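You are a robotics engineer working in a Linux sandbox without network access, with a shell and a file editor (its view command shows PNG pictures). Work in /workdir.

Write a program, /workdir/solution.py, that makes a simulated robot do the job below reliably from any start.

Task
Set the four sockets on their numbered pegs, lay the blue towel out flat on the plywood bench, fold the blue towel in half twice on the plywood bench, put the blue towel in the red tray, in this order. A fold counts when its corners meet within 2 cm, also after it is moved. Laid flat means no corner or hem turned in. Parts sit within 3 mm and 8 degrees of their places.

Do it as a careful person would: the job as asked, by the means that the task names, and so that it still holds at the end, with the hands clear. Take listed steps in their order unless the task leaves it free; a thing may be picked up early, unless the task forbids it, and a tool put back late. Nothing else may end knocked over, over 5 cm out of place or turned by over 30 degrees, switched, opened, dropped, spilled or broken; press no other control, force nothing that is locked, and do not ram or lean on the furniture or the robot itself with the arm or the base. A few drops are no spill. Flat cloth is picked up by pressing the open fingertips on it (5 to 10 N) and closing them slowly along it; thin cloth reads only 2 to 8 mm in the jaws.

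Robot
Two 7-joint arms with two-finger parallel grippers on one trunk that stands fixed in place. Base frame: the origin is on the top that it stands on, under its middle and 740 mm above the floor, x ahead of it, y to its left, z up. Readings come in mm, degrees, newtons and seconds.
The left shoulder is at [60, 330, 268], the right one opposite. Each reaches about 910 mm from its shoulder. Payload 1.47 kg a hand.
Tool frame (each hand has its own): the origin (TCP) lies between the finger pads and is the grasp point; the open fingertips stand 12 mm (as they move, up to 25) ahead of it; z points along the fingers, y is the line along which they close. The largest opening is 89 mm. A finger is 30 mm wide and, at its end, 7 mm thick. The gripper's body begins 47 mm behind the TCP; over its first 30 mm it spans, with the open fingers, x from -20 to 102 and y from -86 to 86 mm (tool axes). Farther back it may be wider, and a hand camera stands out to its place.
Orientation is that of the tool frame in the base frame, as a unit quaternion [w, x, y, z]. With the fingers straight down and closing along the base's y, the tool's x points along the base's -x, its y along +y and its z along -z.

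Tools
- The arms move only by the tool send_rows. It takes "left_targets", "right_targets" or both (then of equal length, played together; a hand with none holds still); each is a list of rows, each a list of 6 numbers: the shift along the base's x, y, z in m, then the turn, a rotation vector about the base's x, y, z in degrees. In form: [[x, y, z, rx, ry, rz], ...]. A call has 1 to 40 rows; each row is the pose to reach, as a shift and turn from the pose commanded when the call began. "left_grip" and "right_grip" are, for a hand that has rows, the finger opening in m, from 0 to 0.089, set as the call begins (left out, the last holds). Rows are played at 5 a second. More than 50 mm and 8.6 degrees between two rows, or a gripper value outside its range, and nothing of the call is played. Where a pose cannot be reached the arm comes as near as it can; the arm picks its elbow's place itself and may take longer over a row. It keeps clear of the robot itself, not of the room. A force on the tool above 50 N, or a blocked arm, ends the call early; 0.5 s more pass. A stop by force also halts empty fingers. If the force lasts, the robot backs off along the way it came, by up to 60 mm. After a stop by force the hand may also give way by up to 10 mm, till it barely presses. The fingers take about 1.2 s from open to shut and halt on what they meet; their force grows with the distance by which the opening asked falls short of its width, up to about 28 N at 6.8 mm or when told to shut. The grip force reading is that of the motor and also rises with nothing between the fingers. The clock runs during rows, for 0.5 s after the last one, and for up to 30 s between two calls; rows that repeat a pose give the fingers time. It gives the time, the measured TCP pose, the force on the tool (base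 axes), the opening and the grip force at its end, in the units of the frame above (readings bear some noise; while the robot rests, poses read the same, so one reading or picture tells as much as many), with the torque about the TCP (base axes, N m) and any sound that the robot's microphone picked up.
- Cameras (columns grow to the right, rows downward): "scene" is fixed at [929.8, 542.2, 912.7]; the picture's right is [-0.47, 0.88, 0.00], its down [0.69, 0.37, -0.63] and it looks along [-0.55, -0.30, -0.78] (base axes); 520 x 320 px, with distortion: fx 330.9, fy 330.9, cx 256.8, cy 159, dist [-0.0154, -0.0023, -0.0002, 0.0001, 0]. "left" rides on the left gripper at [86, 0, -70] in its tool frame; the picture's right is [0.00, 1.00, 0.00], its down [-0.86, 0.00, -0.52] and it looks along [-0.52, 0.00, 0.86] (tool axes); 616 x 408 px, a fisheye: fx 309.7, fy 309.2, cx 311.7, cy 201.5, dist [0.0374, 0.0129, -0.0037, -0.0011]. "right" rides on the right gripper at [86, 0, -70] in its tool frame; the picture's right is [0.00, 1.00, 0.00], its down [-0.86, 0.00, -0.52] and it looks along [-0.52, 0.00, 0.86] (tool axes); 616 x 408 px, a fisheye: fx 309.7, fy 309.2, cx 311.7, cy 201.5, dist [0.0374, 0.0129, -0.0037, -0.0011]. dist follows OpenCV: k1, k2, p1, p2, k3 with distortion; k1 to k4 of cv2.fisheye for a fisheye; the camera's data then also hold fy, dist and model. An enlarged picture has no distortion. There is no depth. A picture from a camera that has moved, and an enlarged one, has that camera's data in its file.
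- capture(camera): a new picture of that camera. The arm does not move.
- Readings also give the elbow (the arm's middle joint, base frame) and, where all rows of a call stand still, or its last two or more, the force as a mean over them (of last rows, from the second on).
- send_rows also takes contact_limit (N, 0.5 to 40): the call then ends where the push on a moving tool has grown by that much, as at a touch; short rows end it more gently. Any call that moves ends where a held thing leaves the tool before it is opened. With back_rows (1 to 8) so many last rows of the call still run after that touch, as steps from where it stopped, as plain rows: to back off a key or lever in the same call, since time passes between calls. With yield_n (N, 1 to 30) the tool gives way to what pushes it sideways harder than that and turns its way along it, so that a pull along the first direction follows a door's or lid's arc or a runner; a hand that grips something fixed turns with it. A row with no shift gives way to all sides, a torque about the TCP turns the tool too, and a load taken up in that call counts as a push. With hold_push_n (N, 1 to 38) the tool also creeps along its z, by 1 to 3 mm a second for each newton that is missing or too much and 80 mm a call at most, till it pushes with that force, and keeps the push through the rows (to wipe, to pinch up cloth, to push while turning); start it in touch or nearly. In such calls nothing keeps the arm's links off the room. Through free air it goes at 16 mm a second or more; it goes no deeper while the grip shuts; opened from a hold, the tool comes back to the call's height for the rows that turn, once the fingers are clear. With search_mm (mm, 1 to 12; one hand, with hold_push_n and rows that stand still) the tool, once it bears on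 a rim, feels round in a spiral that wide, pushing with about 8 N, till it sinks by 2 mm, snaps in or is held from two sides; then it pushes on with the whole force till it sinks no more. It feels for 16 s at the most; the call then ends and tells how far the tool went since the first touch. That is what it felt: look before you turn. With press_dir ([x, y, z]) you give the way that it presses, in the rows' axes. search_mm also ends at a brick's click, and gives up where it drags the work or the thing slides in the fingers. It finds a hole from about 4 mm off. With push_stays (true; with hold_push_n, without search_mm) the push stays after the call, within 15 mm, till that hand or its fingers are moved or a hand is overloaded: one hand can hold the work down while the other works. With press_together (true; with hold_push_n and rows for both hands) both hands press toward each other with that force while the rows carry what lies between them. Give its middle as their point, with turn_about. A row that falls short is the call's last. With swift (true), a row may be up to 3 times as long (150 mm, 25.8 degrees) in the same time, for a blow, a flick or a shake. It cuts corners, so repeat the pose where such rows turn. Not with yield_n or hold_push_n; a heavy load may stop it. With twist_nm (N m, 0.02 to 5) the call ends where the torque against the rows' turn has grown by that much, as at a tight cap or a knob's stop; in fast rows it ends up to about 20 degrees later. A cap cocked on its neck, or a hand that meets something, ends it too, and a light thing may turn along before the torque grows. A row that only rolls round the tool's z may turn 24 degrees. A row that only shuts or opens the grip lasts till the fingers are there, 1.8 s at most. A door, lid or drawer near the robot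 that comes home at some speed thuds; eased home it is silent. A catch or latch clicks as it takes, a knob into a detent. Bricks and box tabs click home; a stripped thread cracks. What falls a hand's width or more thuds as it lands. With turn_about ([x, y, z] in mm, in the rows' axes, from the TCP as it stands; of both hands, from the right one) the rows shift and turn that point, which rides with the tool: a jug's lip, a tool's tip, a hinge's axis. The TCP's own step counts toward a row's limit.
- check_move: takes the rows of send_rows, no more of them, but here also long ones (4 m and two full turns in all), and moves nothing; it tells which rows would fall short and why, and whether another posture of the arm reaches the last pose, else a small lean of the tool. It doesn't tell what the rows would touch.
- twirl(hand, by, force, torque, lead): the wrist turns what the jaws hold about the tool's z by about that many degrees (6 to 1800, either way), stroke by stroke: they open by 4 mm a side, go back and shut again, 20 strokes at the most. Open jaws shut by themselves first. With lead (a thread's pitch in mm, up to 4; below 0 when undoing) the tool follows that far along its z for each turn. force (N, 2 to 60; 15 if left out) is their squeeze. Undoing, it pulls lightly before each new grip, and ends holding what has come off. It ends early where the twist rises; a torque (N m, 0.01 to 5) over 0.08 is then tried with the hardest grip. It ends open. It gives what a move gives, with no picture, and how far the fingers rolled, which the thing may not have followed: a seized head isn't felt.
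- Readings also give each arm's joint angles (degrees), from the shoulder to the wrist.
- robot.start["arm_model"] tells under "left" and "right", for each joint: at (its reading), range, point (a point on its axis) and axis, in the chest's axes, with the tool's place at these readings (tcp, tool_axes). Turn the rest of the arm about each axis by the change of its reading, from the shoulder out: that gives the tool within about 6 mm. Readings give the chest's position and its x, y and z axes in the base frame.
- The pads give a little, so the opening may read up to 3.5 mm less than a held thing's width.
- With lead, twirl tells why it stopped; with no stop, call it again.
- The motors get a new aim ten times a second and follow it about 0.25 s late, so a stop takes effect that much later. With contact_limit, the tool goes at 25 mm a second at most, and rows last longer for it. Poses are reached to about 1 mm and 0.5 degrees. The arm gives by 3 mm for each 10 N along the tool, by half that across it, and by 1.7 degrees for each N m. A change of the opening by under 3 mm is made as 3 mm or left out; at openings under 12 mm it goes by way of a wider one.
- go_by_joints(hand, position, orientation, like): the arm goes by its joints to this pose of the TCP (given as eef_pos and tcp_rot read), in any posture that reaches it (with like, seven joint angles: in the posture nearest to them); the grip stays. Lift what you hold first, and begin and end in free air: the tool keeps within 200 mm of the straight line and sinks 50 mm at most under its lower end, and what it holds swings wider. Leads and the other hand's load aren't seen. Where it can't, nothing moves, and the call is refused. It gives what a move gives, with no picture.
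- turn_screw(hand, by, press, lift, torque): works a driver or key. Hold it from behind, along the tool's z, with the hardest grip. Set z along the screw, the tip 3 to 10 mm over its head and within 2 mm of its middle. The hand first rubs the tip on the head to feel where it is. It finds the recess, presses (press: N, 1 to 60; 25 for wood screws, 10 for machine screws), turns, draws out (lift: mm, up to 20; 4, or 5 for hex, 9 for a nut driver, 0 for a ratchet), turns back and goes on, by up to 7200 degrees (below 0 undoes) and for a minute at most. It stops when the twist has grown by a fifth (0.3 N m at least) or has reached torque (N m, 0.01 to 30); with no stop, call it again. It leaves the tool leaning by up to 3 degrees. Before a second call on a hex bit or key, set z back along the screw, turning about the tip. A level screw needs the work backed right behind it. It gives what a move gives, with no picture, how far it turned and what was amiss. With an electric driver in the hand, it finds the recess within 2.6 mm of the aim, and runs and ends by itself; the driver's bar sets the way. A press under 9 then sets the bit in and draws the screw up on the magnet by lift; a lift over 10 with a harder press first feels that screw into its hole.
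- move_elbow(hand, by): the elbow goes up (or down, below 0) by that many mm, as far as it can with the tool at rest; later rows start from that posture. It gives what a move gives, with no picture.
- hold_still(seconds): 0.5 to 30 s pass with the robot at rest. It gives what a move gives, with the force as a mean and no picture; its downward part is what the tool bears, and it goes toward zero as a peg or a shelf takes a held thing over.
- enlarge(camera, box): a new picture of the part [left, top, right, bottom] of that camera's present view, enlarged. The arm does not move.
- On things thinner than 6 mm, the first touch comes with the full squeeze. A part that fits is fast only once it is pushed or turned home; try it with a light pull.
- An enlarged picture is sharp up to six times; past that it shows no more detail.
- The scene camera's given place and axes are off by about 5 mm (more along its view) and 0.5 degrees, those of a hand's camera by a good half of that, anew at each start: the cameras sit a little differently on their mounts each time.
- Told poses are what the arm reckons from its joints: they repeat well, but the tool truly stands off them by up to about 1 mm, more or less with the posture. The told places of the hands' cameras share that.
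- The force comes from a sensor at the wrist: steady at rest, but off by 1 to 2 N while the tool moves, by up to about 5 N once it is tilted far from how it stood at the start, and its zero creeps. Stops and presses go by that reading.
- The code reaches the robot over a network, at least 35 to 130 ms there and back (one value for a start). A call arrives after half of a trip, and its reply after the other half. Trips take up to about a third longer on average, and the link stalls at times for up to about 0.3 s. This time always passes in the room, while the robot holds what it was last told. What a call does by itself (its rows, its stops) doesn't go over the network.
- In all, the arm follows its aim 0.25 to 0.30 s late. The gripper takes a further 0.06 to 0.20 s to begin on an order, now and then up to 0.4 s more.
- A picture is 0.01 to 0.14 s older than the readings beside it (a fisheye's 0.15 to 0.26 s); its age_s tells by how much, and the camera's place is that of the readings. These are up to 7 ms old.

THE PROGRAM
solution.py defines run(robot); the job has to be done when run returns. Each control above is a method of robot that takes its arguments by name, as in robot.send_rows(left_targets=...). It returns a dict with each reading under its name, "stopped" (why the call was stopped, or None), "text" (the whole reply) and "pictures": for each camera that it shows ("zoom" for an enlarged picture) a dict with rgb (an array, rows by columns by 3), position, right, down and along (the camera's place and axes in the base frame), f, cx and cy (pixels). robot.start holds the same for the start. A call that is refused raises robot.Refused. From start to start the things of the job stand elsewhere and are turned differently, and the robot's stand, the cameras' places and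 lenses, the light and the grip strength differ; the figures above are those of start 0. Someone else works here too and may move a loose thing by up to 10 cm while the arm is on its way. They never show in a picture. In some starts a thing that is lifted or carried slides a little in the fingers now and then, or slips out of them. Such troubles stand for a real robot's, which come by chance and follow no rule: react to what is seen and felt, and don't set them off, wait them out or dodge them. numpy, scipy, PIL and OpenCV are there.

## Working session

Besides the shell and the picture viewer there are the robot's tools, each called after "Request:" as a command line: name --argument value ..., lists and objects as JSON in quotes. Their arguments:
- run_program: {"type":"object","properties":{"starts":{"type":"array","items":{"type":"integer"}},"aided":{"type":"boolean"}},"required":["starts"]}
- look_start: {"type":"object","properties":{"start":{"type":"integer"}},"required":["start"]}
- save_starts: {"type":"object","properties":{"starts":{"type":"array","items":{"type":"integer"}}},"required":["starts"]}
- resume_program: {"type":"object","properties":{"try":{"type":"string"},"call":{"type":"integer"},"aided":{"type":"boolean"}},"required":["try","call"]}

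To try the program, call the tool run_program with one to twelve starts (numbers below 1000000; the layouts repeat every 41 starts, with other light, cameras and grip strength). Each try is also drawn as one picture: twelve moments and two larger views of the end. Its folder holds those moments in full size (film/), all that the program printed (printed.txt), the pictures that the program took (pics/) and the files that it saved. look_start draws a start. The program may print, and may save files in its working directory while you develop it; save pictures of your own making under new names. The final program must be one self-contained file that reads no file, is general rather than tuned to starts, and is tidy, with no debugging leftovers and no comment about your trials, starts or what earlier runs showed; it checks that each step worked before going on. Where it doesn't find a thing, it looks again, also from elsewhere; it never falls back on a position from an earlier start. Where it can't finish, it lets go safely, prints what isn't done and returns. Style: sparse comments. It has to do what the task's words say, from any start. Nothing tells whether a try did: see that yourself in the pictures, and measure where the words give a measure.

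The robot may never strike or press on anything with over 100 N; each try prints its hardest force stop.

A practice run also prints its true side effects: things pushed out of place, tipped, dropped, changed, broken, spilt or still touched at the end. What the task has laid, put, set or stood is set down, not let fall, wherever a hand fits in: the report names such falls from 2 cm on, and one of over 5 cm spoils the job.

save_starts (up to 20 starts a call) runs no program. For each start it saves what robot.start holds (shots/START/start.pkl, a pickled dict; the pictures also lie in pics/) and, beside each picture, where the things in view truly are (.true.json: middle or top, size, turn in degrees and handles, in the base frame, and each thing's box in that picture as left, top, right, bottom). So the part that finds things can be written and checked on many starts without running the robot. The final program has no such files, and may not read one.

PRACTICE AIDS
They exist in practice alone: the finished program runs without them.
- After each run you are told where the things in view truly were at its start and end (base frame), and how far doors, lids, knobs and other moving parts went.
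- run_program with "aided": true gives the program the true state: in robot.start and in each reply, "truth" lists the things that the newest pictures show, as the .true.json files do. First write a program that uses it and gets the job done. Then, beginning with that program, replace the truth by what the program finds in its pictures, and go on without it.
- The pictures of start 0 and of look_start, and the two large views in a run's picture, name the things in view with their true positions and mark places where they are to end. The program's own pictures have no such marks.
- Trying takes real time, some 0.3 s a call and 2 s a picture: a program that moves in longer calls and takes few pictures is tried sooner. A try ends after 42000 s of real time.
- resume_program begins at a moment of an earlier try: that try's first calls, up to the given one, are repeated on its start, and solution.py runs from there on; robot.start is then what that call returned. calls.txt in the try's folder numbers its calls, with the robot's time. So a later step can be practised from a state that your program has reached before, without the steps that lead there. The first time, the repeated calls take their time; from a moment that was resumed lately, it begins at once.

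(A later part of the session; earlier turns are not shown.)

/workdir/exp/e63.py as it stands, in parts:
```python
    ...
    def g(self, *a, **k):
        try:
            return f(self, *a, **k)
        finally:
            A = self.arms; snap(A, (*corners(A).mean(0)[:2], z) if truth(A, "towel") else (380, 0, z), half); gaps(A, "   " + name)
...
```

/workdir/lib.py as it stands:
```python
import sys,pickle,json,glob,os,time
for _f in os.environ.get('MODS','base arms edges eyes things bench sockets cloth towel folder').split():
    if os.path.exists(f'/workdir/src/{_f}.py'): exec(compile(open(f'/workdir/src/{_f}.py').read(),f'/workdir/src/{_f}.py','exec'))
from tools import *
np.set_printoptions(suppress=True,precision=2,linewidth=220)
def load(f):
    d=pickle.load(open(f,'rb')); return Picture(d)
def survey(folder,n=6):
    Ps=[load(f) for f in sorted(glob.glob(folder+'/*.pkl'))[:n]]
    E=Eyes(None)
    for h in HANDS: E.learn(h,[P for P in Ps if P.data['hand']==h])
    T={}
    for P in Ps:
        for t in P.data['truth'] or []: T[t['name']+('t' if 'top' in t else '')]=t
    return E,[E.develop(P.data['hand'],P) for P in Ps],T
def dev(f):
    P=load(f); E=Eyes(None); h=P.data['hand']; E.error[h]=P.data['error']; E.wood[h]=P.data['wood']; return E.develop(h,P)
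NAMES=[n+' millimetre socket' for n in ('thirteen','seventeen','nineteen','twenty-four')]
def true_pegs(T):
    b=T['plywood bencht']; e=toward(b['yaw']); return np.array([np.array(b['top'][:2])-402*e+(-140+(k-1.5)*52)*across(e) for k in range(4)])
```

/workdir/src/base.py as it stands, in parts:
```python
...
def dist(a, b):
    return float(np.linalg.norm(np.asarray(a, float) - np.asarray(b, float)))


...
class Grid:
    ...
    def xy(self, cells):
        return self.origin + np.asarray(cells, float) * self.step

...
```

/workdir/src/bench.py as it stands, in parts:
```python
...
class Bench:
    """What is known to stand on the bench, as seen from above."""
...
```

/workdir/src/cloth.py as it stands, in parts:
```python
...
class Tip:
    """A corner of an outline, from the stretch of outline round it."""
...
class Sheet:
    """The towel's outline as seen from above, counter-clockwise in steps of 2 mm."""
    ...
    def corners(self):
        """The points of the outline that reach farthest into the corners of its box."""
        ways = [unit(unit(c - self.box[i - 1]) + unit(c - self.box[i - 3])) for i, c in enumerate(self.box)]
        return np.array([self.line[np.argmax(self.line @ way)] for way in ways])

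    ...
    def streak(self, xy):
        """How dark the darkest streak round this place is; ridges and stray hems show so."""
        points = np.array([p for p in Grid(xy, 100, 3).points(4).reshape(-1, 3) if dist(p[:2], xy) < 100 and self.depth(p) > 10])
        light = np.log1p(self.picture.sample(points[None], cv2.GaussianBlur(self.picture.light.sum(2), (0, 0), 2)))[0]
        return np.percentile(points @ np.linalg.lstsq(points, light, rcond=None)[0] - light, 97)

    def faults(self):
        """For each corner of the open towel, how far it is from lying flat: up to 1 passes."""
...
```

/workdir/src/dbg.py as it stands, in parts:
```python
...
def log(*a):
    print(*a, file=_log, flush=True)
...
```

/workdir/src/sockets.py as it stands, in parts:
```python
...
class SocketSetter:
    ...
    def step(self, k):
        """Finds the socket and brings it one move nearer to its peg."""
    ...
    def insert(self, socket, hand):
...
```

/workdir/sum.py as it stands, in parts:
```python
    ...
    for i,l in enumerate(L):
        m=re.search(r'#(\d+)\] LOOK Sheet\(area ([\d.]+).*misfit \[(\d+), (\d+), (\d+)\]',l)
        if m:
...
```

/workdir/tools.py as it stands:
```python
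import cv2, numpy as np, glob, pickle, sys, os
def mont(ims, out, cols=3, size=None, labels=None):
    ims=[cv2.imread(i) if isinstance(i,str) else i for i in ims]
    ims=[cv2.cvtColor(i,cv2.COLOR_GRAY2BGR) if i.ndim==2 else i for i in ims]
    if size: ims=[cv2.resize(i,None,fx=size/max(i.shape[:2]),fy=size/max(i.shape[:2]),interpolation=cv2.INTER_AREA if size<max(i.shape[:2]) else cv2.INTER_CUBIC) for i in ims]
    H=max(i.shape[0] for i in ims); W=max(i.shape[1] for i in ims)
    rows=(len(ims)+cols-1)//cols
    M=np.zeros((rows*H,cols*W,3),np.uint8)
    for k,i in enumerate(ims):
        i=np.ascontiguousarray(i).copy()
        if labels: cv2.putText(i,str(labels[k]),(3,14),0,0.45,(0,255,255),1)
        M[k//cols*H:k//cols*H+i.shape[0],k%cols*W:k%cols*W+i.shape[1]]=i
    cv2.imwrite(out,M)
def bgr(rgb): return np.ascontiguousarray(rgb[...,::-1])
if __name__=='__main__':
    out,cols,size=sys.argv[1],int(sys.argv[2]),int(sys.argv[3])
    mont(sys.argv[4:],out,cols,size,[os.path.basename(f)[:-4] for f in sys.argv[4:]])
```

View /workdir/tmp/m.png

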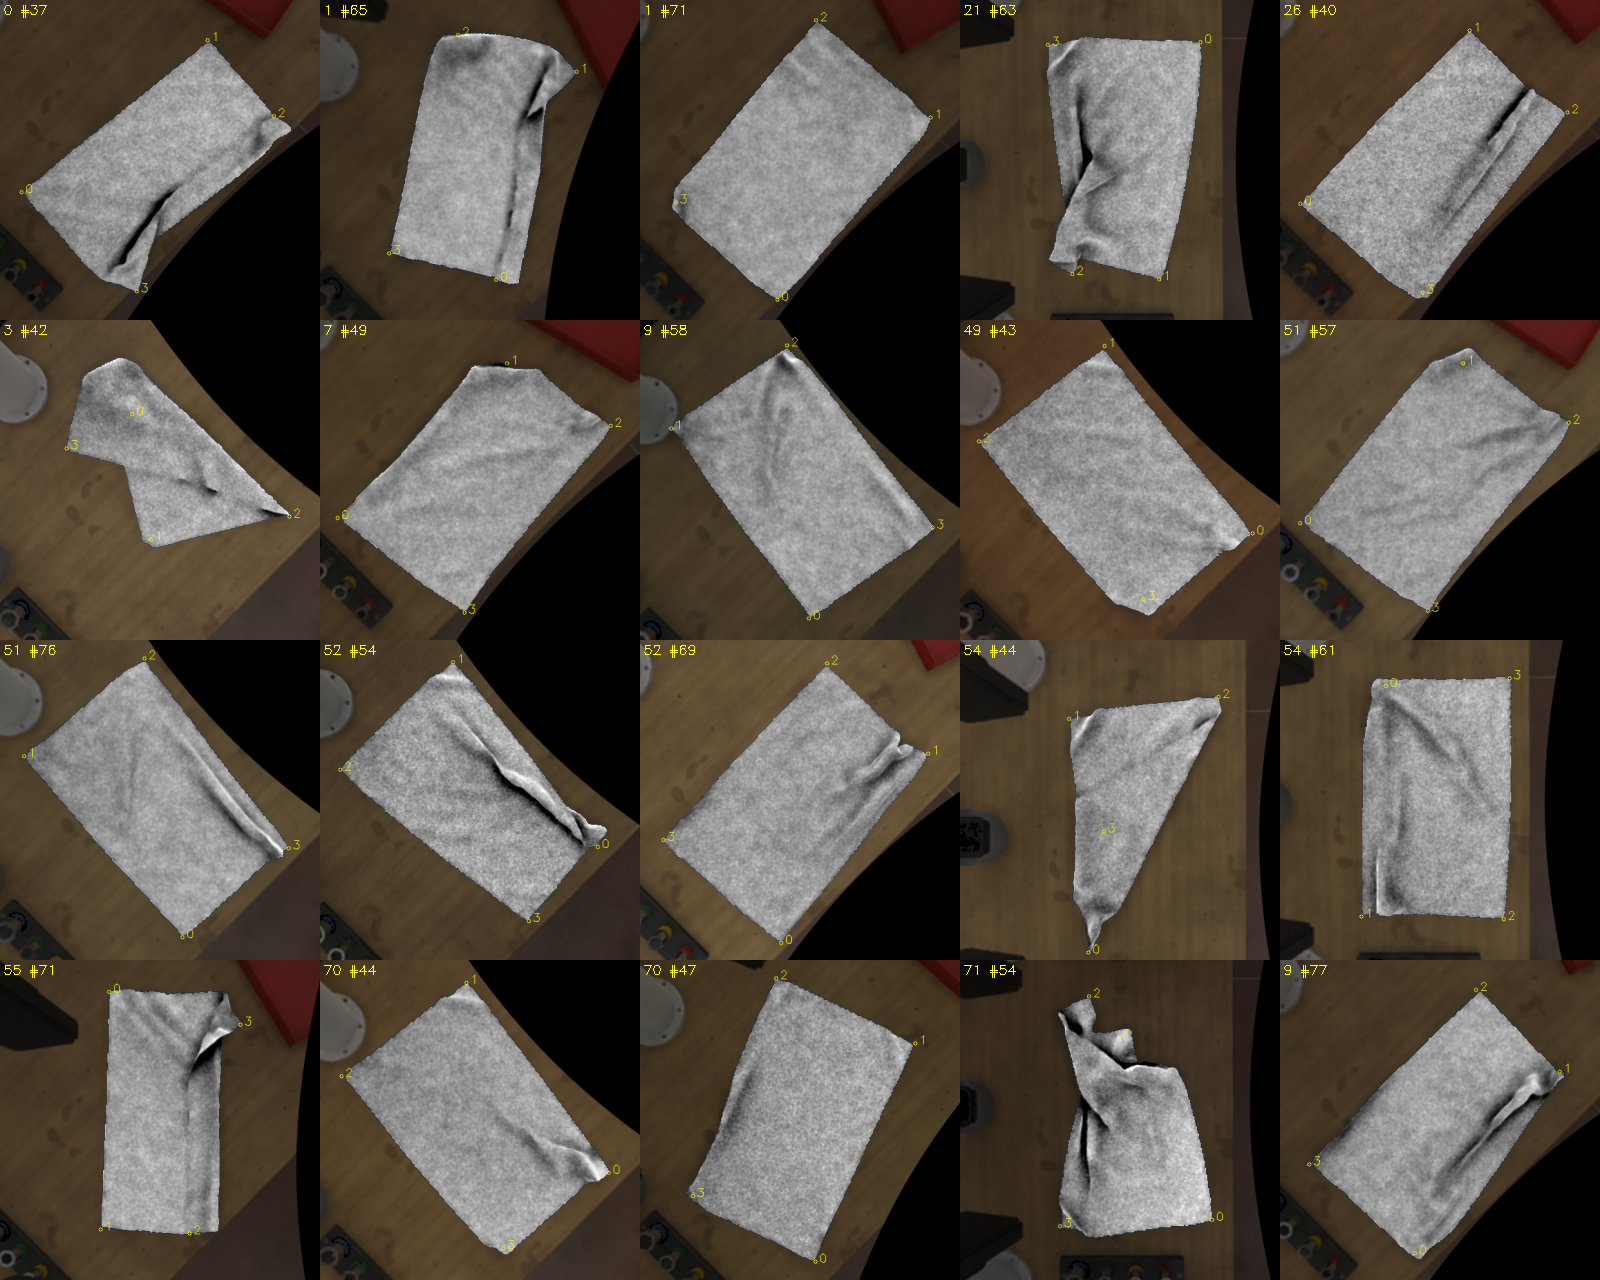

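```bash
cd /workdir && for d in 119_start{7,0,1,26,20,13} 123_start{49,51,70,46,45,55}; do echo $d $(grep -E "\] peek" runs/$d/log.txt | sed -E 's/.*#([0-9]+).*/\1/' | tr '\n' ' '); done;  H=300 K=1 python3 looks.py 4 119_7:39,43,47 123_49:37,41 123_51:41,48,55 123_70:35,42 123_46:38 123_55:51
```

```text
119_start7 39 43 47 72
119_start0 35 43
119_start1 41 46 63
119_start26 38 48
119_start20 35 40
119_start13 44 48 55
123_start49 37 41 85 101
123_start51 41 48 55 69 74 81
123_start70 35 42 95
123_start46 38 43
123_start45 48 52 62 79 83
123_start55 44 51 56 68 83
```

View /workdir/tmp/m.png

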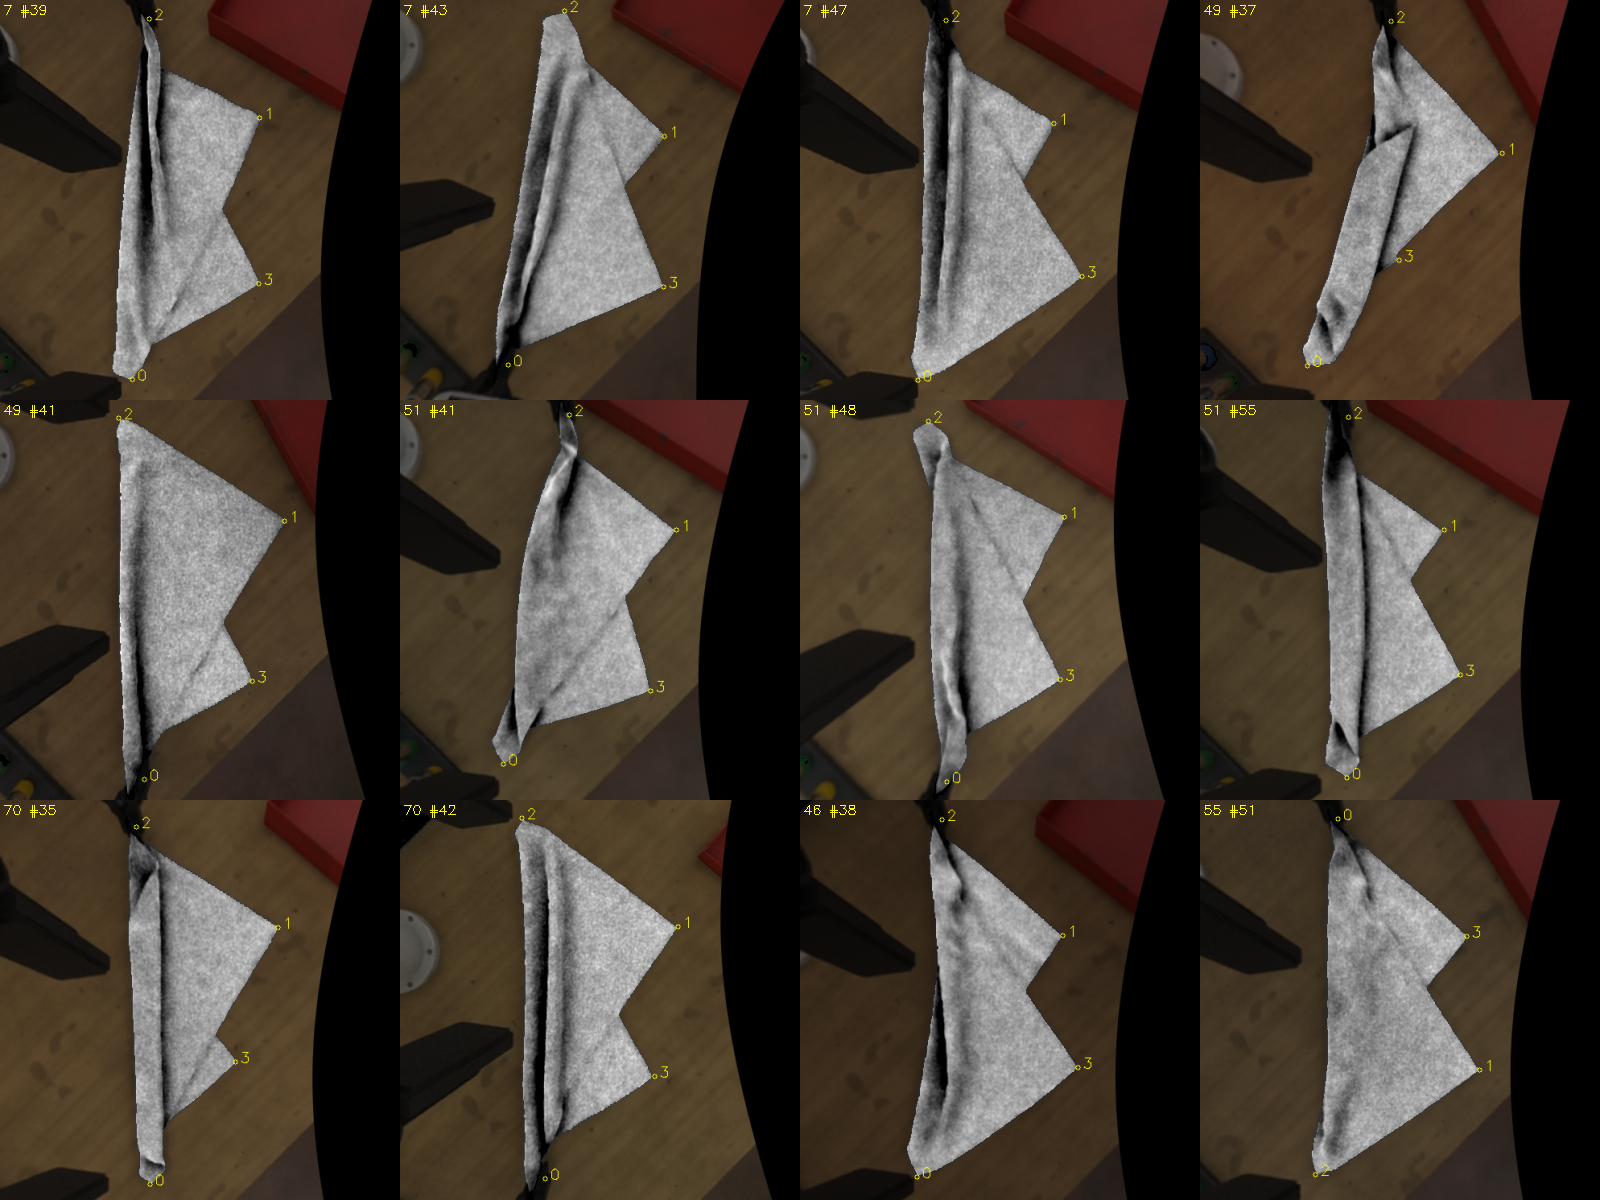

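```bash
cd /workdir && cat > tmp/hk.py <<'E'
import re,glob,ast,numpy as np,sys
for d in sorted(sum((glob.glob(f'/workdir/runs/{a}*') for a in sys.argv[1:]),[])):
    L=open(d+'/log.txt').read().split('\n'); H=None; step=''
    for i,l in enumerate(L):
        if 'STEP' in l and 'unpinch' not in l: step=l.split('STEP ')[1]
        if 'HANG' in l and step!='fold': H=np.array(ast.literal_eval(re.search(r'\[\[.*\]\]',l).group(0))); k=re.findall(r'#(\d+)',' '.join(L[i-3:i+3]))
        m=re.search(r'Land\(\[(.*)\] (\d+) n \[(.*)\]\)',l)
        if m and H is not None:
            a=np.radians(int(m.group(2))); n=np.array(m.group(3).split(),float); side=np.sign(n@[-np.sin(a),np.cos(a)]); ang=m.group(2)
        if 'LOOK' in l and H is not None:
            top=sorted(np.argsort(-H[:,2])[:2],key=lambda i:-H[i,1]); e=(H[top[0]]-H[top[1]])[:2]; e=e/np.linalg.norm(e); nn=side*np.array([-e[1],e[0]]); mid=H[top].mean(0)[:2]
            print(d[14:].ljust(12),step[:6],re.search(r'#(\d+)',l).group(0),f"{np.degrees(np.arctan2(e[1],e[0])):4.0f}>{ang:3}",int(side),' '.join(f"{j}:({(H[j,:2]-mid)@e:4.0f},{(H[j,:2]-mid)@nn:4.0f},{H[j,2]:3d})" for j in top+[3-top[0],3-top[1]]),l.split('faults')[1]); H=None
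E
python3 tmp/hk.py 119 123
```

```text
119_start0   take_p #37  103>50  -1 2:( 210,   0,333) 3:(-210,  -0,285) 1:( 198,  22,109) 0:(-236, -59, 67)  [4.9 1.6 3.2 5. ]
119_start0   spread #40   38>40  1 1:( 210,  -0,281) 0:(-210,   0,295) 2:( 232, -84, 77) 3:(-205, -32, 60)  [0.4 0.3 0.4 0.4]
119_start1   take_p #43  115>50  -1 2:( 217,  -0,344) 3:(-217,   0,282) 1:( 181,   0, 53) 0:(-252, -48, 65)  [0.4 0.4 0.5 0.5]
119_start1   take_p #65   71>80  -1 1:( 214,  -0,291) 0:(-214,   0,344) 2:( 263,  -5, 76) 3:(-181,  -9, 54)  [2.7 3.4 3.5 2.7]
119_start1   spread #68   79>50  1 2:( 152,  -0,223) 3:(-152,   0,304) 1:( 208, -50, 52) 0:(-206, -42, 77)  [6.4 6.4 2.  2.1]
119_start1   spread #71   45>50  -1 1:( 204,  -0,296) 0:(-204,   0,302) 2:( 212, -24, 81) 3:(-212, -11, 96)  [0.9 2.1 2.  1. ]
119_start12  take_p #51   69>130 -1 1:( 218,   0,290) 0:(-218,  -0,344) 2:( 249, -87, 80) 3:(-179,  -9, 55)  [0.4 0.7 0.7 0.7]
119_start12  take_p #82   62>130 -1 0:( 200,   0,278) 1:(-200,  -0,345) 3:( 239, -20, 32) 2:(-199, -21, 52)  [0.6 0.6 0.6 0.5]
119_start13  take_p #50  111>90  1 1:( 217,   0,286) 0:(-217,  -0,343) 2:( 263, -28, 78) 3:(-178, -17, 56)  [1.  0.8 0.4 0.5]
119_start17  take_p #48  110>90  1 1:( 216,  -0,291) 0:(-216,   0,319) 2:( 250, -20, 79) 3:(-191,  13, 91)  [1.5 1.5 1.4 1.3]
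119_start20  take_p #37   67>130 -1 3:( 215,   0,290) 2:(-215,  -0,336) 0:( 236, -69, 75) 1:(-206,   0,101)  [0.5 0.4 0.7 0.6]
119_start21  take_p #63  108>90  1 3:( 205,   0,280) 2:(-205,  -0,341) 0:( 226, -28, 75) 1:(-193,  -3,156)  [3.  6.  5.9 1.4]
119_start21  spread #66   82>90  -1 0:( 214,  -0,294) 1:(-214,   0,295) 3:( 212, -40, 77) 2:(-216, -53, 69)  [0.9 0.9 0.4 0.5]
119_start26  take_p #40  115>50  -1 2:( 214,   0,331) 3:(-214,  -0,278) 1:( 206,  -9,105) 0:(-242, -30, 77)  [3.9 0.7 1.4 4. ]
119_start26  spread #43   48>40  1 1:( 206,  -0,297) 0:(-206,   0,304) 2:( 245, -53, 73) 3:(-189, -43, 51)  [0.4 1.5 1.4 0.4]
119_start3   take_p #42   67>130 -1 0:( 212,  -0,168) 2:(-212,   0,345) 3:( 158, -44,112) 1:( -54,   1,102)  [14.9 15.   2.3  7.3]
119_start3   take_p #52   57>130 -1 3:( 215,   0,281) 2:(-215,  -0,326) 0:( 241, -30, 67) 1:(-190,  13,107)  [0.9 1.3 1.3 0.5]
119_start6   take_p #47   69>90  1 0:( 220,  -0,343) 1:(-220,   0,290) 3:( 189,  -9, 53) 2:(-252, -61, 71)  [0.6 1.  0.7 0.5]
119_start7   take_p #49  116>50  -1 2:( 214,  -0,329) 3:(-214,   0,276) 1:( 204, -20,109) 0:(-244, -20, 78)  [3.4 3.3 0.6 2.6]
119_start7   spread #52   49>50  1 1:( 164,   0,215) 0:(-164,  -0,305) 2:( 187, -14, 48) 3:(-182, -46, 79)  [9.3 9.4 1.2 1.8]
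119_start7   spread #55   45>50  -1 2:( 190,  -0,251) 3:(-190,   0,275) 1:( 186, -24, 72) 0:(-228, -34, 88)  [5.9 5.8 1.8 2. ]
119_start7   spread #58   61>50  1 1:( 161,   0,211) 0:(-161,  -0,282) 2:( 200,  -8, 53) 3:(-166,  -2, 74)  [7.6 7.6 3.4 1.5]
119_start7   spread #61   42>50  -1 2:( 182,  -0,251) 3:(-182,   0,276) 1:( 196, -63, 72) 0:(-222, -19, 89)  [5.8 5.7 2.8 2.8]
119_start9   take_p #58   69>130 -1 2:( 209,   0,282) 3:(-209,  -0,339) 1:( 239, -12, 38) 0:(-198,   2, 55)  [2.  0.5 0.7 2. ]
123_start45  take_p #54  106>50  -1 0:( 218,  -0,326) 1:(-218,   0,290) 3:( 210, -10, 95) 2:(-238, -25, 61)  [0.5 0.5 0.6 1.1]
123_start46  take_p #40  116>50  -1 2:( 216,   0,339) 3:(-216,  -0,283) 1:( 175,  -9, 55) 0:(-259, -58, 72)  [0.6 0.6 0.5 0.7]
123_start49  take_p #43   64>130 -1 1:( 213,   0,281) 0:(-213,   0,329) 2:( 236, -15, 66) 3:(-204,   1,112)  [1.7 3.4 3.4 0.4]
123_start49  spread #46  137>60  1 2:( 181,   0,309) 3:(-181,  -0,273) 1:( 186, -22, 46) 0:(-258, -43, 95)  [1.1 2.1 2.1 0.5]
123_start49  spread #55   59>50  -1 1:( 202,   0,282) 0:(-202,  -0,291) 2:( 219, -55, 71) 3:(-210,  -6,105)  [1.1 2.3 2.2 0.5]
123_start49  spread #63   51>50  -1 1:( 202,   0,282) 0:(-202,  -0,293) 2:( 219, -50, 69) 3:(-210, -29,104)  [0.7 1.7 1.5 0.4]
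123_start49  spread #71   51>50  -1 1:( 215,  -0,285) 0:(-215,   0,291) 2:( 236, -53, 72) 3:(-193,  -3, 85)  [1.1 1.8 1.6 0.3]
123_start51  take_p #57  110>50  -1 2:( 209,   0,336) 3:(-209,  -0,280) 1:( 190,  15,105) 0:(-242, -10, 73)  [3.9 1.8 0.8 3.9]
123_start51  take_p #76   67>130 -1 2:( 210,   0,292) 3:(-210,  -0,349) 1:( 219,   0, 63) 0:(-211,  17,122)  [0.9 2.6 2.6 0.7]
123_start52  take_p #40  116>50  -1 2:( 216,   0,343) 3:(-216,  -0,288) 1:( 173,   1, 53) 0:(-254, -77, 75)  [0.7 0.5 0.5 0.7]
123_start52  take_p #54   64>130 -1 1:( 216,  -0,294) 0:(-216,   0,326) 2:( 234, -74, 69) 3:(-206,   2,111)  [0.8 4.8 4.9 1.4]
123_start52  take_p #69  109>50  -1 1:( 207,  -0,335) 0:(-207,   0,288) 2:( 217,  38,118) 3:(-207, -30, 34)  [2.9 0.5 0.5 3. ]
123_start54  take_p #44  109>90  1 1:( 211,  -0,282) 0:(-211,   0,334) 2:( 266, -44, 79) 3:(  19,  13,220)  [ 4.8 22.1 22.1  4.7]
123_start54  take_p #61  107>90  1 0:( 216,  -0,287) 1:(-216,   0,331) 3:( 223,  -4, 58) 2:(-204,  35,118)  [2.7 1.9 1.9 2.7]
123_start55  take_p #53  117>50  -1 0:( 216,  -0,340) 1:(-216,   0,276) 3:( 174,  -9, 52) 2:(-267, -38, 83)  [0.6 0.6 0.5 0.7]
123_start55  take_p #71   73>80  -1 3:( 210,   0,313) 2:(-210,  -0,331) 0:( 246, -54, 74) 1:(-195, -10,111)  [5.3 5.5 5.6 5.4]
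123_start64  take_p #46   64>130 -1 1:( 214,  -0,286) 0:(-214,   0,332) 2:( 248, -27, 77) 3:(-193,   9, 94)  [0.6 0.8 0.8 1.3]
123_start70  take_p #44   65>130 -1 1:( 211,  -0,280) 0:(-211,   0,327) 2:( 243, -15, 75) 3:(-192,   8,106)  [1.2 3.  3.  0.7]
123_start70  spread #47  136>60  1 2:( 198,   0,293) 3:(-198,  -0,280) 1:( 202, -14, 57) 0:(-243, -18, 85)  [0.7 1.5 1.5 0.6]
123_start71  take_p #54   70>90  1 2:( 215,   0,337) 3:(-215,  -0,292) 1:( 137, -23,230) 0:(-184, -52, 78)  [17.3  3.2  5.9 17.4]
123_start71  take_p #74   72>90  1 2:( 216,   0,331) 3:(-216,  -0,289) 1:( 207,   1,105) 0:(-238, -13, 72)  [2.5 0.9 0.7 2.4]
123_start80  take_p #55  116>50  -1 0:( 213,  -0,331) 1:(-213,   0,286) 3:( 207, -22,102) 2:(-238, -54, 62)  [2.8 0.8 0.6 2.8]
123_start9   take_p #77  108>50  -1 1:( 204,   0,330) 0:(-204,  -0,286) 2:( 225,  22,112) 3:(-216, -35, 41)  [5.2 1.4 1.4 5.2]
123_start9   spread #80   44>40  1 2:( 208,  -0,271) 3:(-208,   0,309) 1:( 223, -14, 60) 0:(-222, -72, 87)  [1.5 1.2 0.8 1.4]
```

```bash
cd /workdir && cat tmp/fl.py | head -30; cat > tmp/cf.py <<'E'
import sys,re,ast; sys.path.insert(0,'/workdir')
from lib import *
B=Bench(); B.top=np.ones(B.grid.shape,bool); B.wall=~B.top
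out=[]
for d in sorted(sum((glob.glob(f'/workdir/runs/{a}*') for a in sys.argv[1:]),[])):
    L=open(d+'/log.txt').read().split('\n'); top=[]; step=''
    for i,l in enumerate(L):
        if 'STEP' in l and 'unpinch' not in l: step=l.split('STEP ')[1]
        if 'HANG' in l: H=np.array(ast.literal_eval(re.search(r'\[\[.*\]\]',l).group(0))); top=list(np.argsort(-H[:,2])[:2])
        m=re.search(r'#(\d+)\] LOOK Sheet\(area ([\d.]+)',l)
        if m and float(m.group(2))>70 and top:
            P=dev(glob.glob(f'{d}/{int(m.group(1)):03d}_*.pkl')[0]); C=np.array(ast.literal_eval(re.search(r'\[\[.*\]\]',L[i+1]).group(0)))
            S=Sheet(B,[P],C.mean(0)[:2]); out.append((d[14:].replace('start','')+'#'+m.group(1),step,S,C,top))
pickle.dump([(a,b,S.picture.data and glob.glob('/workdir/runs/'+a.split('#')[0].replace('_','_start')+'/%03d_*.pkl'%int(a.split('#')[1]))[0],C,t) for a,b,S,C,t in out],open('/workdir/tmp/flats.pkl','wb'))
for name,step,S,C,top in out:
    K=S.corners(); rim=np.abs([cv2.pointPolygonTest(np.float32(K),xy.tolist(),True) for xy in S.line]); g=spatial.distance.cdist(K,S.line)
    fl=[Tip(S.line,i).flaw for i in g.argmin(1)]; de=[rim[g.argmin(0)==k].max(initial=0) for k in range(4)]
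    o=[int(np.argmin(np.linalg.norm(K-C[j,:2],axis=1))) for j in top+[3-top[0],3-top[1]]]; J=top+[3-top[0],3-top[1]]
    s=' '.join(f"{j}:f{fl[k]:2.0f} d{de[k]:2.0f} e{dist(K[k],C[j,:2]):2.0f} s{S.streak(K[k])*100:2.0f}"+(f" L{dist(K[k],K[o[n-1]]):.0f} |" if n%2 else ',') for n,(j,k) in enumerate(zip(J,o)))
    print(name.ljust(10),step[:6],f"{S.area/1314:.0f}% {S.faults().max():.1f} |",s,f"S {dist(K[o[0]],K[o[2]]):.0f} {dist(K[o[1]],K[o[3]]):.0f} D {dist(K[o[0]],K[o[3]])-dist(K[o[1]],K[o[2]]):.0f} {dist(C[J[0]],C[J[3]])-dist(C[J[1]],C[J[2]]):.0f}")
E
python3 tmp/cf.py 119 123
```

```text
import sys,re,os; sys.path.insert(0,'/workdir')
from lib import *
class B:
    wall=top=None
    def lookup(self,m,p): return np.ones(p.shape[:-1],bool) if p.shape[-1]==2 else (p[...,0]>642)&WALL
for d in sorted(sum((glob.glob(f'runs/{a}*') for a in sys.argv[1:]),[])):
    s=d.split('start')[1]; L=open(d+'/log.txt').read(); WALL=int(s)%41 in (2,38)
    for n in re.findall(r'#(\d+)\] LOOK Sheet\(area (?:9|10)',L):
        P=dev(glob.glob(f'{d}/{int(n):03d}_*.pkl')[0]); t=[t for t in P.data['truth'] if 'towel' in t['name']][0]; C=np.array(t['own_corners'])
        S=Sheet(B(),[P],C.mean(0)[:2])
        if len(S.hidden): continue
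        c=S.corners(); c=c[[np.argmin(np.linalg.norm(c-q[:2],axis=1)) for q in C]]
        print(d[5:],n,t['lies_open'],f"{S.area/1314:.0f}",S.faults().round(1),'flaw',[round(S.tip_near(q,999).flaw) for q in c],'ang',[round(S.tip_near(q,999).angle) for q in c],'err',[round(dist(a,b[:2])) for a,b in zip(c,C)],'sides',[round(dist(c[i],c[(i+1)%4])) for i in range(4)],[round(dist(C[i],C[(i+1)%4])) for i in range(4)],'rim',round(max(abs(cv2.pointPolygonTest(c.astype(np.float32),tuple(map(float,q)),True)) for q in S.line)))
119_0#37   take_p 80% 5.0 | 2:f 7 d22 e39 s 9, 3:f 7 d39 e 5 s25 L421 | 1:f 4 d 3 e 6 s 3, 0:f 7 d21 e 7 s 3 L443 | S 222 275 D 27 6
119_0#40   spread 99% 0.6 | 0:f 3 d 4 e 7 s 3, 1:f 6 d 5 e 8 s 4 L448 | 3:f 3 d 4 e 4 s 2, 2:f 5 d 5 e 3 s 3 L444 | S 287 281 D 12 13
119_1#43   take_p 97% 0.6 | 2:f 4 d 7 e 5 s 3, 3:f 3 d 7 e 2 s 2 L438 | 1:f 5 d 5 e 7 s 3, 0:f 3 d 4 e 6 s 2 L446 | S 282 288 D 20 22
119_1#65   take_p 81% 3.5 | 0:f10 d13 e40 s 6, 1:f 8 d34 e 6 s17 L413 | 3:f 5 d10 e 6 s 2, 2:f12 d31 e27 s 7 L416 | S 242 252 D 1 -26
119_1#68   spread 91% 6.2 | 3:f13 d24 e22 s 4, 2:f13 d27 e66 s10 L363 | 0:f 6 d 5 e 4 s 2, 1:f 5 d27 e 4 s 5 L442 | S 260 283 D 35 82
119_1#71   spread 98% 1.8 | 0:f 6 d 9 e 3 s 2, 1:f10 d10 e 7 s 3 L438 | 3:f13 d14 e 7 s 6, 2:f 4 d11 e 7 s 3 L436 | S 264 278 D 17 25
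119_1#73   flatte 98% 1.6 | 0:f 7 d10 e 6 s 2, 1:f 8 d 9 e 6 s 3 L437 | 3:f15 d16 e11 s 2, 2:f 3 d 8 e 6 s 3 L446 | S 267 279 D 6 18
119_1#75   flatte 98% 1.6 | 0:f 5 d 8 e 3 s 2, 1:f10 d10 e 6 s 2 L439 | 3:f15 d17 e12 s 2, 2:f 4 d10 e 8 s 3 L447 | S 268 276 D 6 15
119_1#77   flatte 98% 1.4 | 0:f 6 d11 e 4 s 2, 1:f10 d10 e 6 s 4 L439 | 3:f14 d15 e 8 s 3, 2:f 3 d 5 e 7 s 2 L432 | S 280 276 D 10 15
119_12#51  take_p 97% 0.9 | 0:f 7 d 5 e 6 s 4, 1:f 8 d 7 e 5 s 7 L441 | 3:f 4 d 5 e 5 s 2, 2:f 3 d 6 e 5 s 4 L448 | S 276 282 D 17 17
119_12#82  take_p 98% 0.6 | 1:f 4 d 5 e 6 s 2, 0:f 5 d 5 e 5 s 2 L442 | 2:f 3 d 6 e 5 s 3, 3:f 5 d 7 e 6 s 4 L444 | S 279 285 D 7 7
119_13#50  take_p 96% 0.9 | 0:f 4 d10 e 6 s 2, 1:f 9 d 7 e 3 s 6 L438 | 3:f 4 d 6 e 5 s 2, 2:f 5 d 4 e 6 s 3 L437 | S 282 282 D 20 25
119_13#52  flatte 98% 0.7 | 0:f 4 d 8 e 5 s 2, 1:f 3 d 3 e 5 s 4 L445 | 3:f 5 d 6 e 3 s 2, 2:f 3 d 3 e 5 s 2 L441 | S 283 288 D 10 12
119_17#48  take_p 96% 1.6 | 0:f 6 d11 e 7 s 6, 1:f12 d15 e 6 s 5 L435 | 3:f 5 d 8 e 6 s 2, 2:f 7 d10 e 3 s 3 L443 | S 266 271 D 29 27
119_17#50  flatte 99% 0.8 | 0:f 4 d 6 e 7 s 3, 1:f 4 d 7 e 7 s 4 L447 | 3:f 5 d 6 e 5 s 2, 2:f 6 d 7 e 4 s 3 L442 | S 276 287 D 12 13
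119_20#37  take_p 99% 0.6 | 2:f 5 d 6 e 6 s 4, 3:f 6 d 8 e 1 s 4 L443 | 1:f 4 d 6 e11 s 2, 0:f 5 d 6 e 6 s 3 L447 | S 281 285 D 13 11
119_21#63  take_p 81% 6.1 | 2:f12 d30 e48 s11, 3:f 6 d14 e 6 s 8 L404 | 1:f 3 d18 e 2 s 2, 0:f 6 d17 e 5 s 2 L447 | S 208 279 D 8 10
119_21#66  spread 98% 0.7 | 1:f 3 d 4 e 5 s 3, 0:f 5 d 7 e 4 s 3 L447 | 2:f 7 d 6 e 7 s 3, 3:f 4 d 7 e 4 s 4 L434 | S 288 284 D -7 -12
119_26#40  take_p 91% 4.1 | 2:f 5 d10 e 7 s16, 3:f14 d12 e12 s 3 L441 | 1:f 3 d11 e 4 s 3, 0:f 5 d11 e 7 s 2 L451 | S 234 277 D 11 30
119_26#43  spread 96% 1.3 | 0:f 8 d 7 e 8 s 4, 1:f 3 d 5 e 7 s 5 L440 | 3:f 8 d10 e 3 s 3, 2:f 4 d 5 e 7 s 2 L439 | S 270 287 D 11 16
119_26#45  flatte 97% 1.1 | 0:f 4 d 2 e 7 s 2, 1:f 3 d 3 e 6 s 6 L446 | 3:f11 d 9 e10 s 3, 2:f 3 d 6 e 6 s 3 L438 | S 276 286 D 23 31
119_3#52   take_p 97% 1.3 | 2:f 7 d 6 e 6 s 4, 3:f 3 d 6 e 7 s 3 L442 | 1:f10 d14 e10 s 2, 0:f 5 d11 e 3 s 3 L448 | S 271 285 D 17 29
119_3#54   flatte 98% 1.4 | 2:f 3 d 4 e 6 s 3, 3:f 3 d 5 e 7 s 3 L445 | 1:f14 d15 e11 s 2, 0:f 5 d 9 e 4 s 2 L450 | S 276 287 D 14 24
119_3#56   flatte 98% 1.2 | 2:f 4 d 3 e 6 s 2, 3:f 4 d 5 e 8 s 3 L445 | 1:f12 d12 e11 s 2, 0:f 6 d 9 e 3 s 3 L451 | S 277 283 D 15 25
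119_6#47   take_p 97% 1.2 | 0:f 3 d 8 e 8 s 3, 1:f11 d 8 e 7 s 6 L437 | 3:f 3 d 7 e 2 s 2, 2:f 5 d 4 e 7 s 2 L439 | S 285 277 D 19 21
119_6#49   flatte 97% 0.5 | 0:f 3 d 6 e 6 s 3, 1:f 4 d 4 e 6 s 4 L443 | 3:f 3 d 5 e 6 s 2, 2:f 4 d 3 e 5 s 1 L442 | S 284 281 D 11 12
119_7#49   take_p 91% 3.6 | 2:f 7 d22 e 4 s 6, 3:f 3 d 9 e 5 s 3 L437 | 1:f22 d33 e34 s 4, 0:f 4 d 7 e 9 s 4 L398 | S 254 288 D 64 66
119_7#52   spread 80% 9.4 | 0:f11 d18 e 8 s 6, 1:f 9 d10 e62 s 6 L321 | 3:f 5 d15 e 7 s 2, 2:f17 d16 e 3 s 7 L433 | S 273 280 D 65 104
119_7#55   spread 87% 6.1 | 3:f11 d13 e 6 s 3, 2:f 6 d27 e 4 s 9 L419 | 0:f 4 d15 e 8 s 4, 1:f12 d20 e59 s11 L365 | S 270 294 D -58 -69
119_7#58   spread 81% 7.5 | 0:f 6 d 7 e22 s 4, 1:f 8 d 5 e72 s 9 L346 | 3:f 5 d13 e 6 s 2, 2:f14 d18 e 4 s 7 L430 | S 240 288 D 56 70
119_7#61   spread 85% 5.8 | 3:f12 d13 e 7 s 4, 2:f11 d28 e 3 s11 L409 | 0:f 5 d10 e10 s 3, 1:f13 d21 e60 s 8 L369 | S 257 282 D -48 -51
119_9#58   take_p 94% 2.1 | 3:f 3 d 6 e 0 s 5, 2:f 7 d11 e 8 s11 L433 | 0:f 4 d 6 e 7 s 2, 1:f 8 d 7 e 4 s 3 L436 | S 282 260 D 20 11
119_9#59   flatte 94% 2.1 | 3:f 3 d 6 e 1 s 6, 2:f 7 d11 e 7 s13 L433 | 0:f 3 d 5 e 7 s 2, 1:f 6 d 6 e 4 s 3 L438 | S 281 260 D 19 11
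119_9#60   flatte 94% 2.0 | 3:f 3 d 7 e 1 s 5, 2:f 8 d10 e 6 s13 L433 | 0:f 4 d 6 e 8 s 2, 1:f 7 d 7 e 4 s 3 L438 | S 281 261 D 19 11
119_9#62   flatte 96% 1.1 | 3:f 4 d 6 e 4 s 4, 2:f 9 d 5 e 6 s 4 L444 | 0:f 4 d 4 e11 s 2, 1:f11 d10 e 7 s 3 L429 | S 284 280 D -2 -12
123_45#54  take_p 98% 1.2 | 0:f12 d 4 e 5 s 4, 1:f 5 d 9 e 4 s 3 L441 | 3:f 4 d 6 e 7 s 2, 2:f 5 d 7 e 8 s 3 L440 | S 280 290 D 17 19
123_45#56  flatte 98% 0.6 | 0:f 3 d 5 e 5 s 2, 1:f 4 d 7 e 2 s 2 L442 | 3:f 5 d 4 e 7 s 2, 2:f 5 d 7 e 8 s 2 L438 | S 286 288 D 16 21
123_45#59  fold 98% 0.6 | 0:f 3 d 6 e 3 s 3, 1:f 4 d 7 e 3 s 2 L443 | 3:f 4 d 6 e 7 s 2, 2:f 5 d 7 e 8 s 2 L440 | S 286 288 D 19 21
123_46#40  take_p 97% 0.7 | 2:f 5 d 7 e 4 s 3, 3:f 5 d 5 e 2 s 2 L443 | 1:f 5 d 6 e 8 s 3, 0:f 4 d 6 e 8 s 3 L434 | S 279 286 D 21 24
123_49#43  take_p 96% 3.4 | 0:f 9 d 6 e 8 s 5, 1:f 5 d 6 e11 s 4 L440 | 3:f11 d29 e30 s 2, 2:f 5 d20 e 5 s 2 L449 | S 243 285 D 28 61
123_49#46  spread 98% 2.2 | 2:f 3 d14 e 8 s 3, 3:f 9 d24 e21 s 3 L447 | 1:f 4 d 6 e 4 s 3, 0:f 4 d 5 e 4 s 3 L443 | S 287 259 D 15 41
123_49#48  flatte 98% 2.1 | 2:f 3 d14 e 6 s 2, 3:f10 d24 e23 s 4 L449 | 1:f 4 d 6 e 4 s 2, 0:f 4 d 4 e 5 s 2 L441 | S 287 260 D 16 42
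123_49#50  flatte 98% 2.1 | 2:f 2 d13 e 7 s 3, 3:f10 d24 e23 s 4 L449 | 1:f 4 d 6 e 3 s 2, 0:f 4 d 4 e 4 s 2 L445 | S 288 260 D 15 43
123_49#52  flatte 98% 2.2 | 2:f 3 d13 e 5 s 3, 3:f10 d25 e21 s 4 L446 | 1:f 5 d 6 e 1 s 3, 0:f 5 d 4 e 4 s 3 L448 | S 287 259 D 17 44
123_49#55  spread 99% 2.1 | 0:f 5 d 4 e 5 s 2, 1:f 4 d 5 e 4 s 3 L445 | 3:f10 d24 e22 s 2, 2:f 3 d13 e 6 s 2 L449 | S 259 289 D 7 32
123_49#57  flatte 99% 2.2 | 0:f 6 d 5 e 4 s 2, 1:f 3 d 4 e 3 s 2 L445 | 3:f12 d25 e24 s 2, 2:f 3 d14 e 7 s 3 L452 | S 259 286 D 6 31
123_49#59  flatte 99% 2.2 | 0:f 6 d 5 e 7 s 2, 1:f 3 d 5 e 3 s 2 L443 | 3:f14 d25 e24 s 2, 2:f 4 d13 e 6 s 2 L448 | S 260 289 D 6 34
123_49#60  flatte 99% 2.2 | 0:f 3 d 4 e 5 s 2, 1:f 4 d 4 e 3 s 3 L446 | 3:f13 d27 e25 s 3, 2:f 3 d14 e 7 s 2 L450 | S 259 287 D 8 34
123_49#63  spread 99% 2.2 | 0:f 6 d 4 e 4 s 2, 1:f 5 d 6 e 3 s 2 L448 | 3:f13 d24 e23 s 2, 2:f 3 d13 e 7 s 2 L447 | S 259 286 D 6 29
123_49#65  flatte 99% 2.1 | 0:f 5 d 4 e 3 s 2, 1:f 3 d 4 e 4 s 2 L442 | 3:f12 d26 e25 s 2, 2:f 2 d13 e 6 s 3 L451 | S 260 287 D 3 28
123_49#67  flatte 99% 2.4 | 0:f 7 d 5 e 3 s 2, 1:f 5 d 4 e 4 s 2 L444 | 3:f13 d25 e25 s 2, 2:f 4 d14 e 8 s 2 L451 | S 257 286 D 3 27
123_49#68  flatte 99% 2.2 | 0:f 4 d 4 e 4 s 2, 1:f 4 d 4 e 3 s 3 L444 | 3:f13 d25 e26 s 3, 2:f 3 d14 e 6 s 2 L452 | S 259 287 D 3 27
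123_49#71  spread 98% 2.2 | 0:f 4 d 5 e 3 s 2, 1:f 3 d 3 e 3 s 3 L444 | 3:f13 d27 e24 s 2, 2:f 3 d16 e 7 s 2 L448 | S 262 285 D 3 25
123_49#73  flatte 98% 2.3 | 0:f 2 d 5 e 4 s 1, 1:f 3 d 4 e 5 s 3 L438 | 3:f12 d28 e25 s 3, 2:f 3 d17 e 6 s 2 L452 | S 262 286 D 6 24
123_49#75  flatte 98% 2.1 | 0:f 4 d 5 e 3 s 2, 1:f 4 d 4 e 3 s 2 L438 | 3:f13 d26 e24 s 3, 2:f 3 d16 e 7 s 3 L450 | S 262 285 D 2 25
123_49#77  flatte 98% 1.7 | 0:f 4 d 9 e 3 s 2, 1:f 5 d 4 e 5 s 3 L440 | 3:f17 d17 e15 s 2, 2:f 3 d10 e 8 s 2 L436 | S 273 285 D 9 25
123_51#57  take_p 94% 3.7 | 2:f 9 d 8 e 5 s 5, 3:f 4 d 9 e 4 s 3 L433 | 1:f14 d29 e28 s 4, 0:f 6 d21 e 9 s 2 L443 | S 240 284 D 34 69
123_51#76  take_p 93% 2.6 | 3:f13 d 7 e 4 s13, 2:f 6 d 9 e 8 s 4 L438 | 0:f 5 d 7 e 7 s 2, 1:f 9 d 7 e 6 s 3 L443 | S 253 282 D 1 -3
123_51#78  flatte 98% 0.7 | 3:f 4 d 2 e 5 s 2, 2:f 5 d 7 e 7 s 2 L442 | 0:f 3 d 6 e 7 s 2, 1:f 7 d 7 e 6 s 3 L445 | S 283 281 D 15 14
123_52#40  take_p 97% 0.6 | 2:f 6 d 6 e 7 s 6, 3:f 4 d 7 e 4 s 2 L438 | 1:f 3 d 5 e 6 s 3, 0:f 6 d 6 e 4 s 2 L448 | S 279 287 D 18 20
123_52#54  take_p 85% 5.0 | 0:f18 d25 e34 s19, 1:f 5 d11 e 4 s 6 L426 | 3:f 4 d10 e 6 s 3, 2:f 4 d11 e 5 s 3 L446 | S 224 284 D 10 -2
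123_52#69  take_p 93% 2.9 | 1:f13 d19 e 6 s14, 0:f 3 d 7 e 5 s 3 L441 | 2:f 3 d 6 e 7 s 2, 3:f 5 d 7 e 4 s 4 L445 | S 250 286 D -5 -9
123_54#61  take_p 91% 2.7 | 1:f 5 d11 e 8 s 9, 0:f 6 d16 e23 s 9 L436 | 2:f 5 d 8 e 6 s 2, 3:f 7 d 8 e 2 s 2 L445 | S 262 251 D 13 36
123_54#63  flatte 92% 2.8 | 1:f 4 d 6 e10 s 4, 0:f 8 d 8 e21 s 6 L441 | 2:f 6 d 8 e 7 s 2, 3:f 7 d 8 e 1 s 2 L443 | S 276 250 D 16 34
123_54#65  flatte 93% 2.5 | 1:f 5 d 7 e 9 s 3, 0:f 7 d 8 e21 s 5 L441 | 2:f 4 d 7 e 6 s 2, 3:f 4 d 8 e 2 s 2 L448 | S 279 254 D 26 46
123_54#67  flatte 94% 2.5 | 1:f 4 d 8 e 9 s 3, 0:f 7 d10 e22 s 6 L448 | 2:f 4 d 6 e 6 s 2, 3:f 2 d 6 e 3 s 2 L444 | S 281 255 D 21 44
123_55#53  take_p 97% 0.7 | 0:f 4 d 8 e 1 s 4, 1:f 5 d 4 e 8 s 2 L444 | 3:f 4 d 7 e 5 s 2, 2:f 4 d 4 e10 s 3 L435 | S 285 283 D 18 18
123_55#71  take_p 73% 5.8 | 2:f 6 d 8 e49 s 5, 3:f12 d27 e63 s 9 L445 | 1:f 3 d 7 e 8 s 2, 0:f 8 d 5 e 6 s 4 L441 | S 212 214 D -4 12
123_64#46  take_p 96% 1.2 | 0:f 7 d 7 e 5 s 4, 1:f12 d10 e 3 s 5 L437 | 3:f 3 d 7 e 5 s 2, 2:f 5 d 7 e 5 s 3 L440 | S 275 280 D 20 21
123_64#48  flatte 99% 0.8 | 0:f 8 d 3 e 5 s 2, 1:f 5 d 2 e 1 s 4 L448 | 3:f 4 d 7 e 7 s 2, 2:f 5 d 8 e 8 s 2 L448 | S 282 285 D 6 9
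123_70#44  take_p 96% 3.1 | 0:f12 d10 e 3 s11, 1:f 6 d 7 e 3 s 4 L440 | 3:f 8 d18 e12 s 2, 2:f 6 d15 e 8 s 3 L448 | S 248 285 D 13 31
123_70#47  spread 94% 1.5 | 2:f 6 d 7 e 4 s 4, 3:f 5 d11 e11 s 2 L434 | 1:f 4 d 8 e 8 s 3, 0:f 6 d 6 e 6 s 2 L441 | S 282 267 D 23 30
123_70#49  flatte 95% 1.5 | 2:f 6 d12 e 5 s 4, 3:f 7 d12 e11 s 3 L427 | 1:f 5 d 7 e 8 s 5, 0:f 4 d 7 e 6 s 3 L445 | S 278 268 D 31 40
123_70#51  flatte 95% 1.4 | 2:f 6 d 8 e 4 s 3, 3:f 5 d10 e10 s 4 L436 | 1:f 3 d 6 e 8 s 4, 0:f 3 d 5 e 7 s 2 L446 | S 282 268 D 22 30
123_71#74  take_p 95% 2.4 | 2:f13 d10 e 7 s12, 3:f 6 d10 e 3 s 3 L436 | 1:f 3 d 7 e 5 s 2, 0:f 4 d 8 e 0 s 2 L448 | S 256 284 D 16 15
123_71#76  flatte 95% 0.9 | 2:f 6 d 6 e 7 s 8, 3:f 9 d10 e 5 s 3 L436 | 1:f 4 d 6 e 5 s 2, 0:f 4 d 7 e 2 s 2 L442 | S 275 280 D 28 28
123_80#55  take_p 93% 2.7 | 0:f10 d13 e 8 s 8, 1:f 3 d 6 e 1 s 3 L442 | 3:f 4 d10 e 8 s 2, 2:f 5 d10 e 6 s 2 L442 | S 252 290 D 26 28
123_80#57  flatte 95% 0.8 | 0:f 8 d 5 e 8 s 3, 1:f 3 d 5 e 1 s 2 L443 | 3:f 4 d 5 e 9 s 2, 2:f 5 d 6 e 7 s 2 L436 | S 276 288 D 25 29
123_9#77   take_p 87% 5.2 | 1:f 9 d11 e 8 s13, 0:f 6 d16 e13 s 4 L439 | 2:f 2 d 9 e 9 s 2, 3:f 5 d10 e 7 s 6 L449 | S 219 269 D -13 -6
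123_9#80   spread 98% 1.8 | 3:f 6 d15 e10 s 6, 2:f13 d21 e16 s 5 L445 | 0:f 5 d 7 e 6 s 3, 1:f 6 d 5 e 2 s 2 L442 | S 277 265 D 21 37
123_9#82   flatte 98% 0.6 | 3:f 4 d 4 e 9 s 5, 2:f 6 d 3 e 8 s 4 L446 | 0:f 5 d 7 e 6 s 3, 1:f 5 d 5 e 2 s 2 L444 | S 279 286 D 1 -1
```

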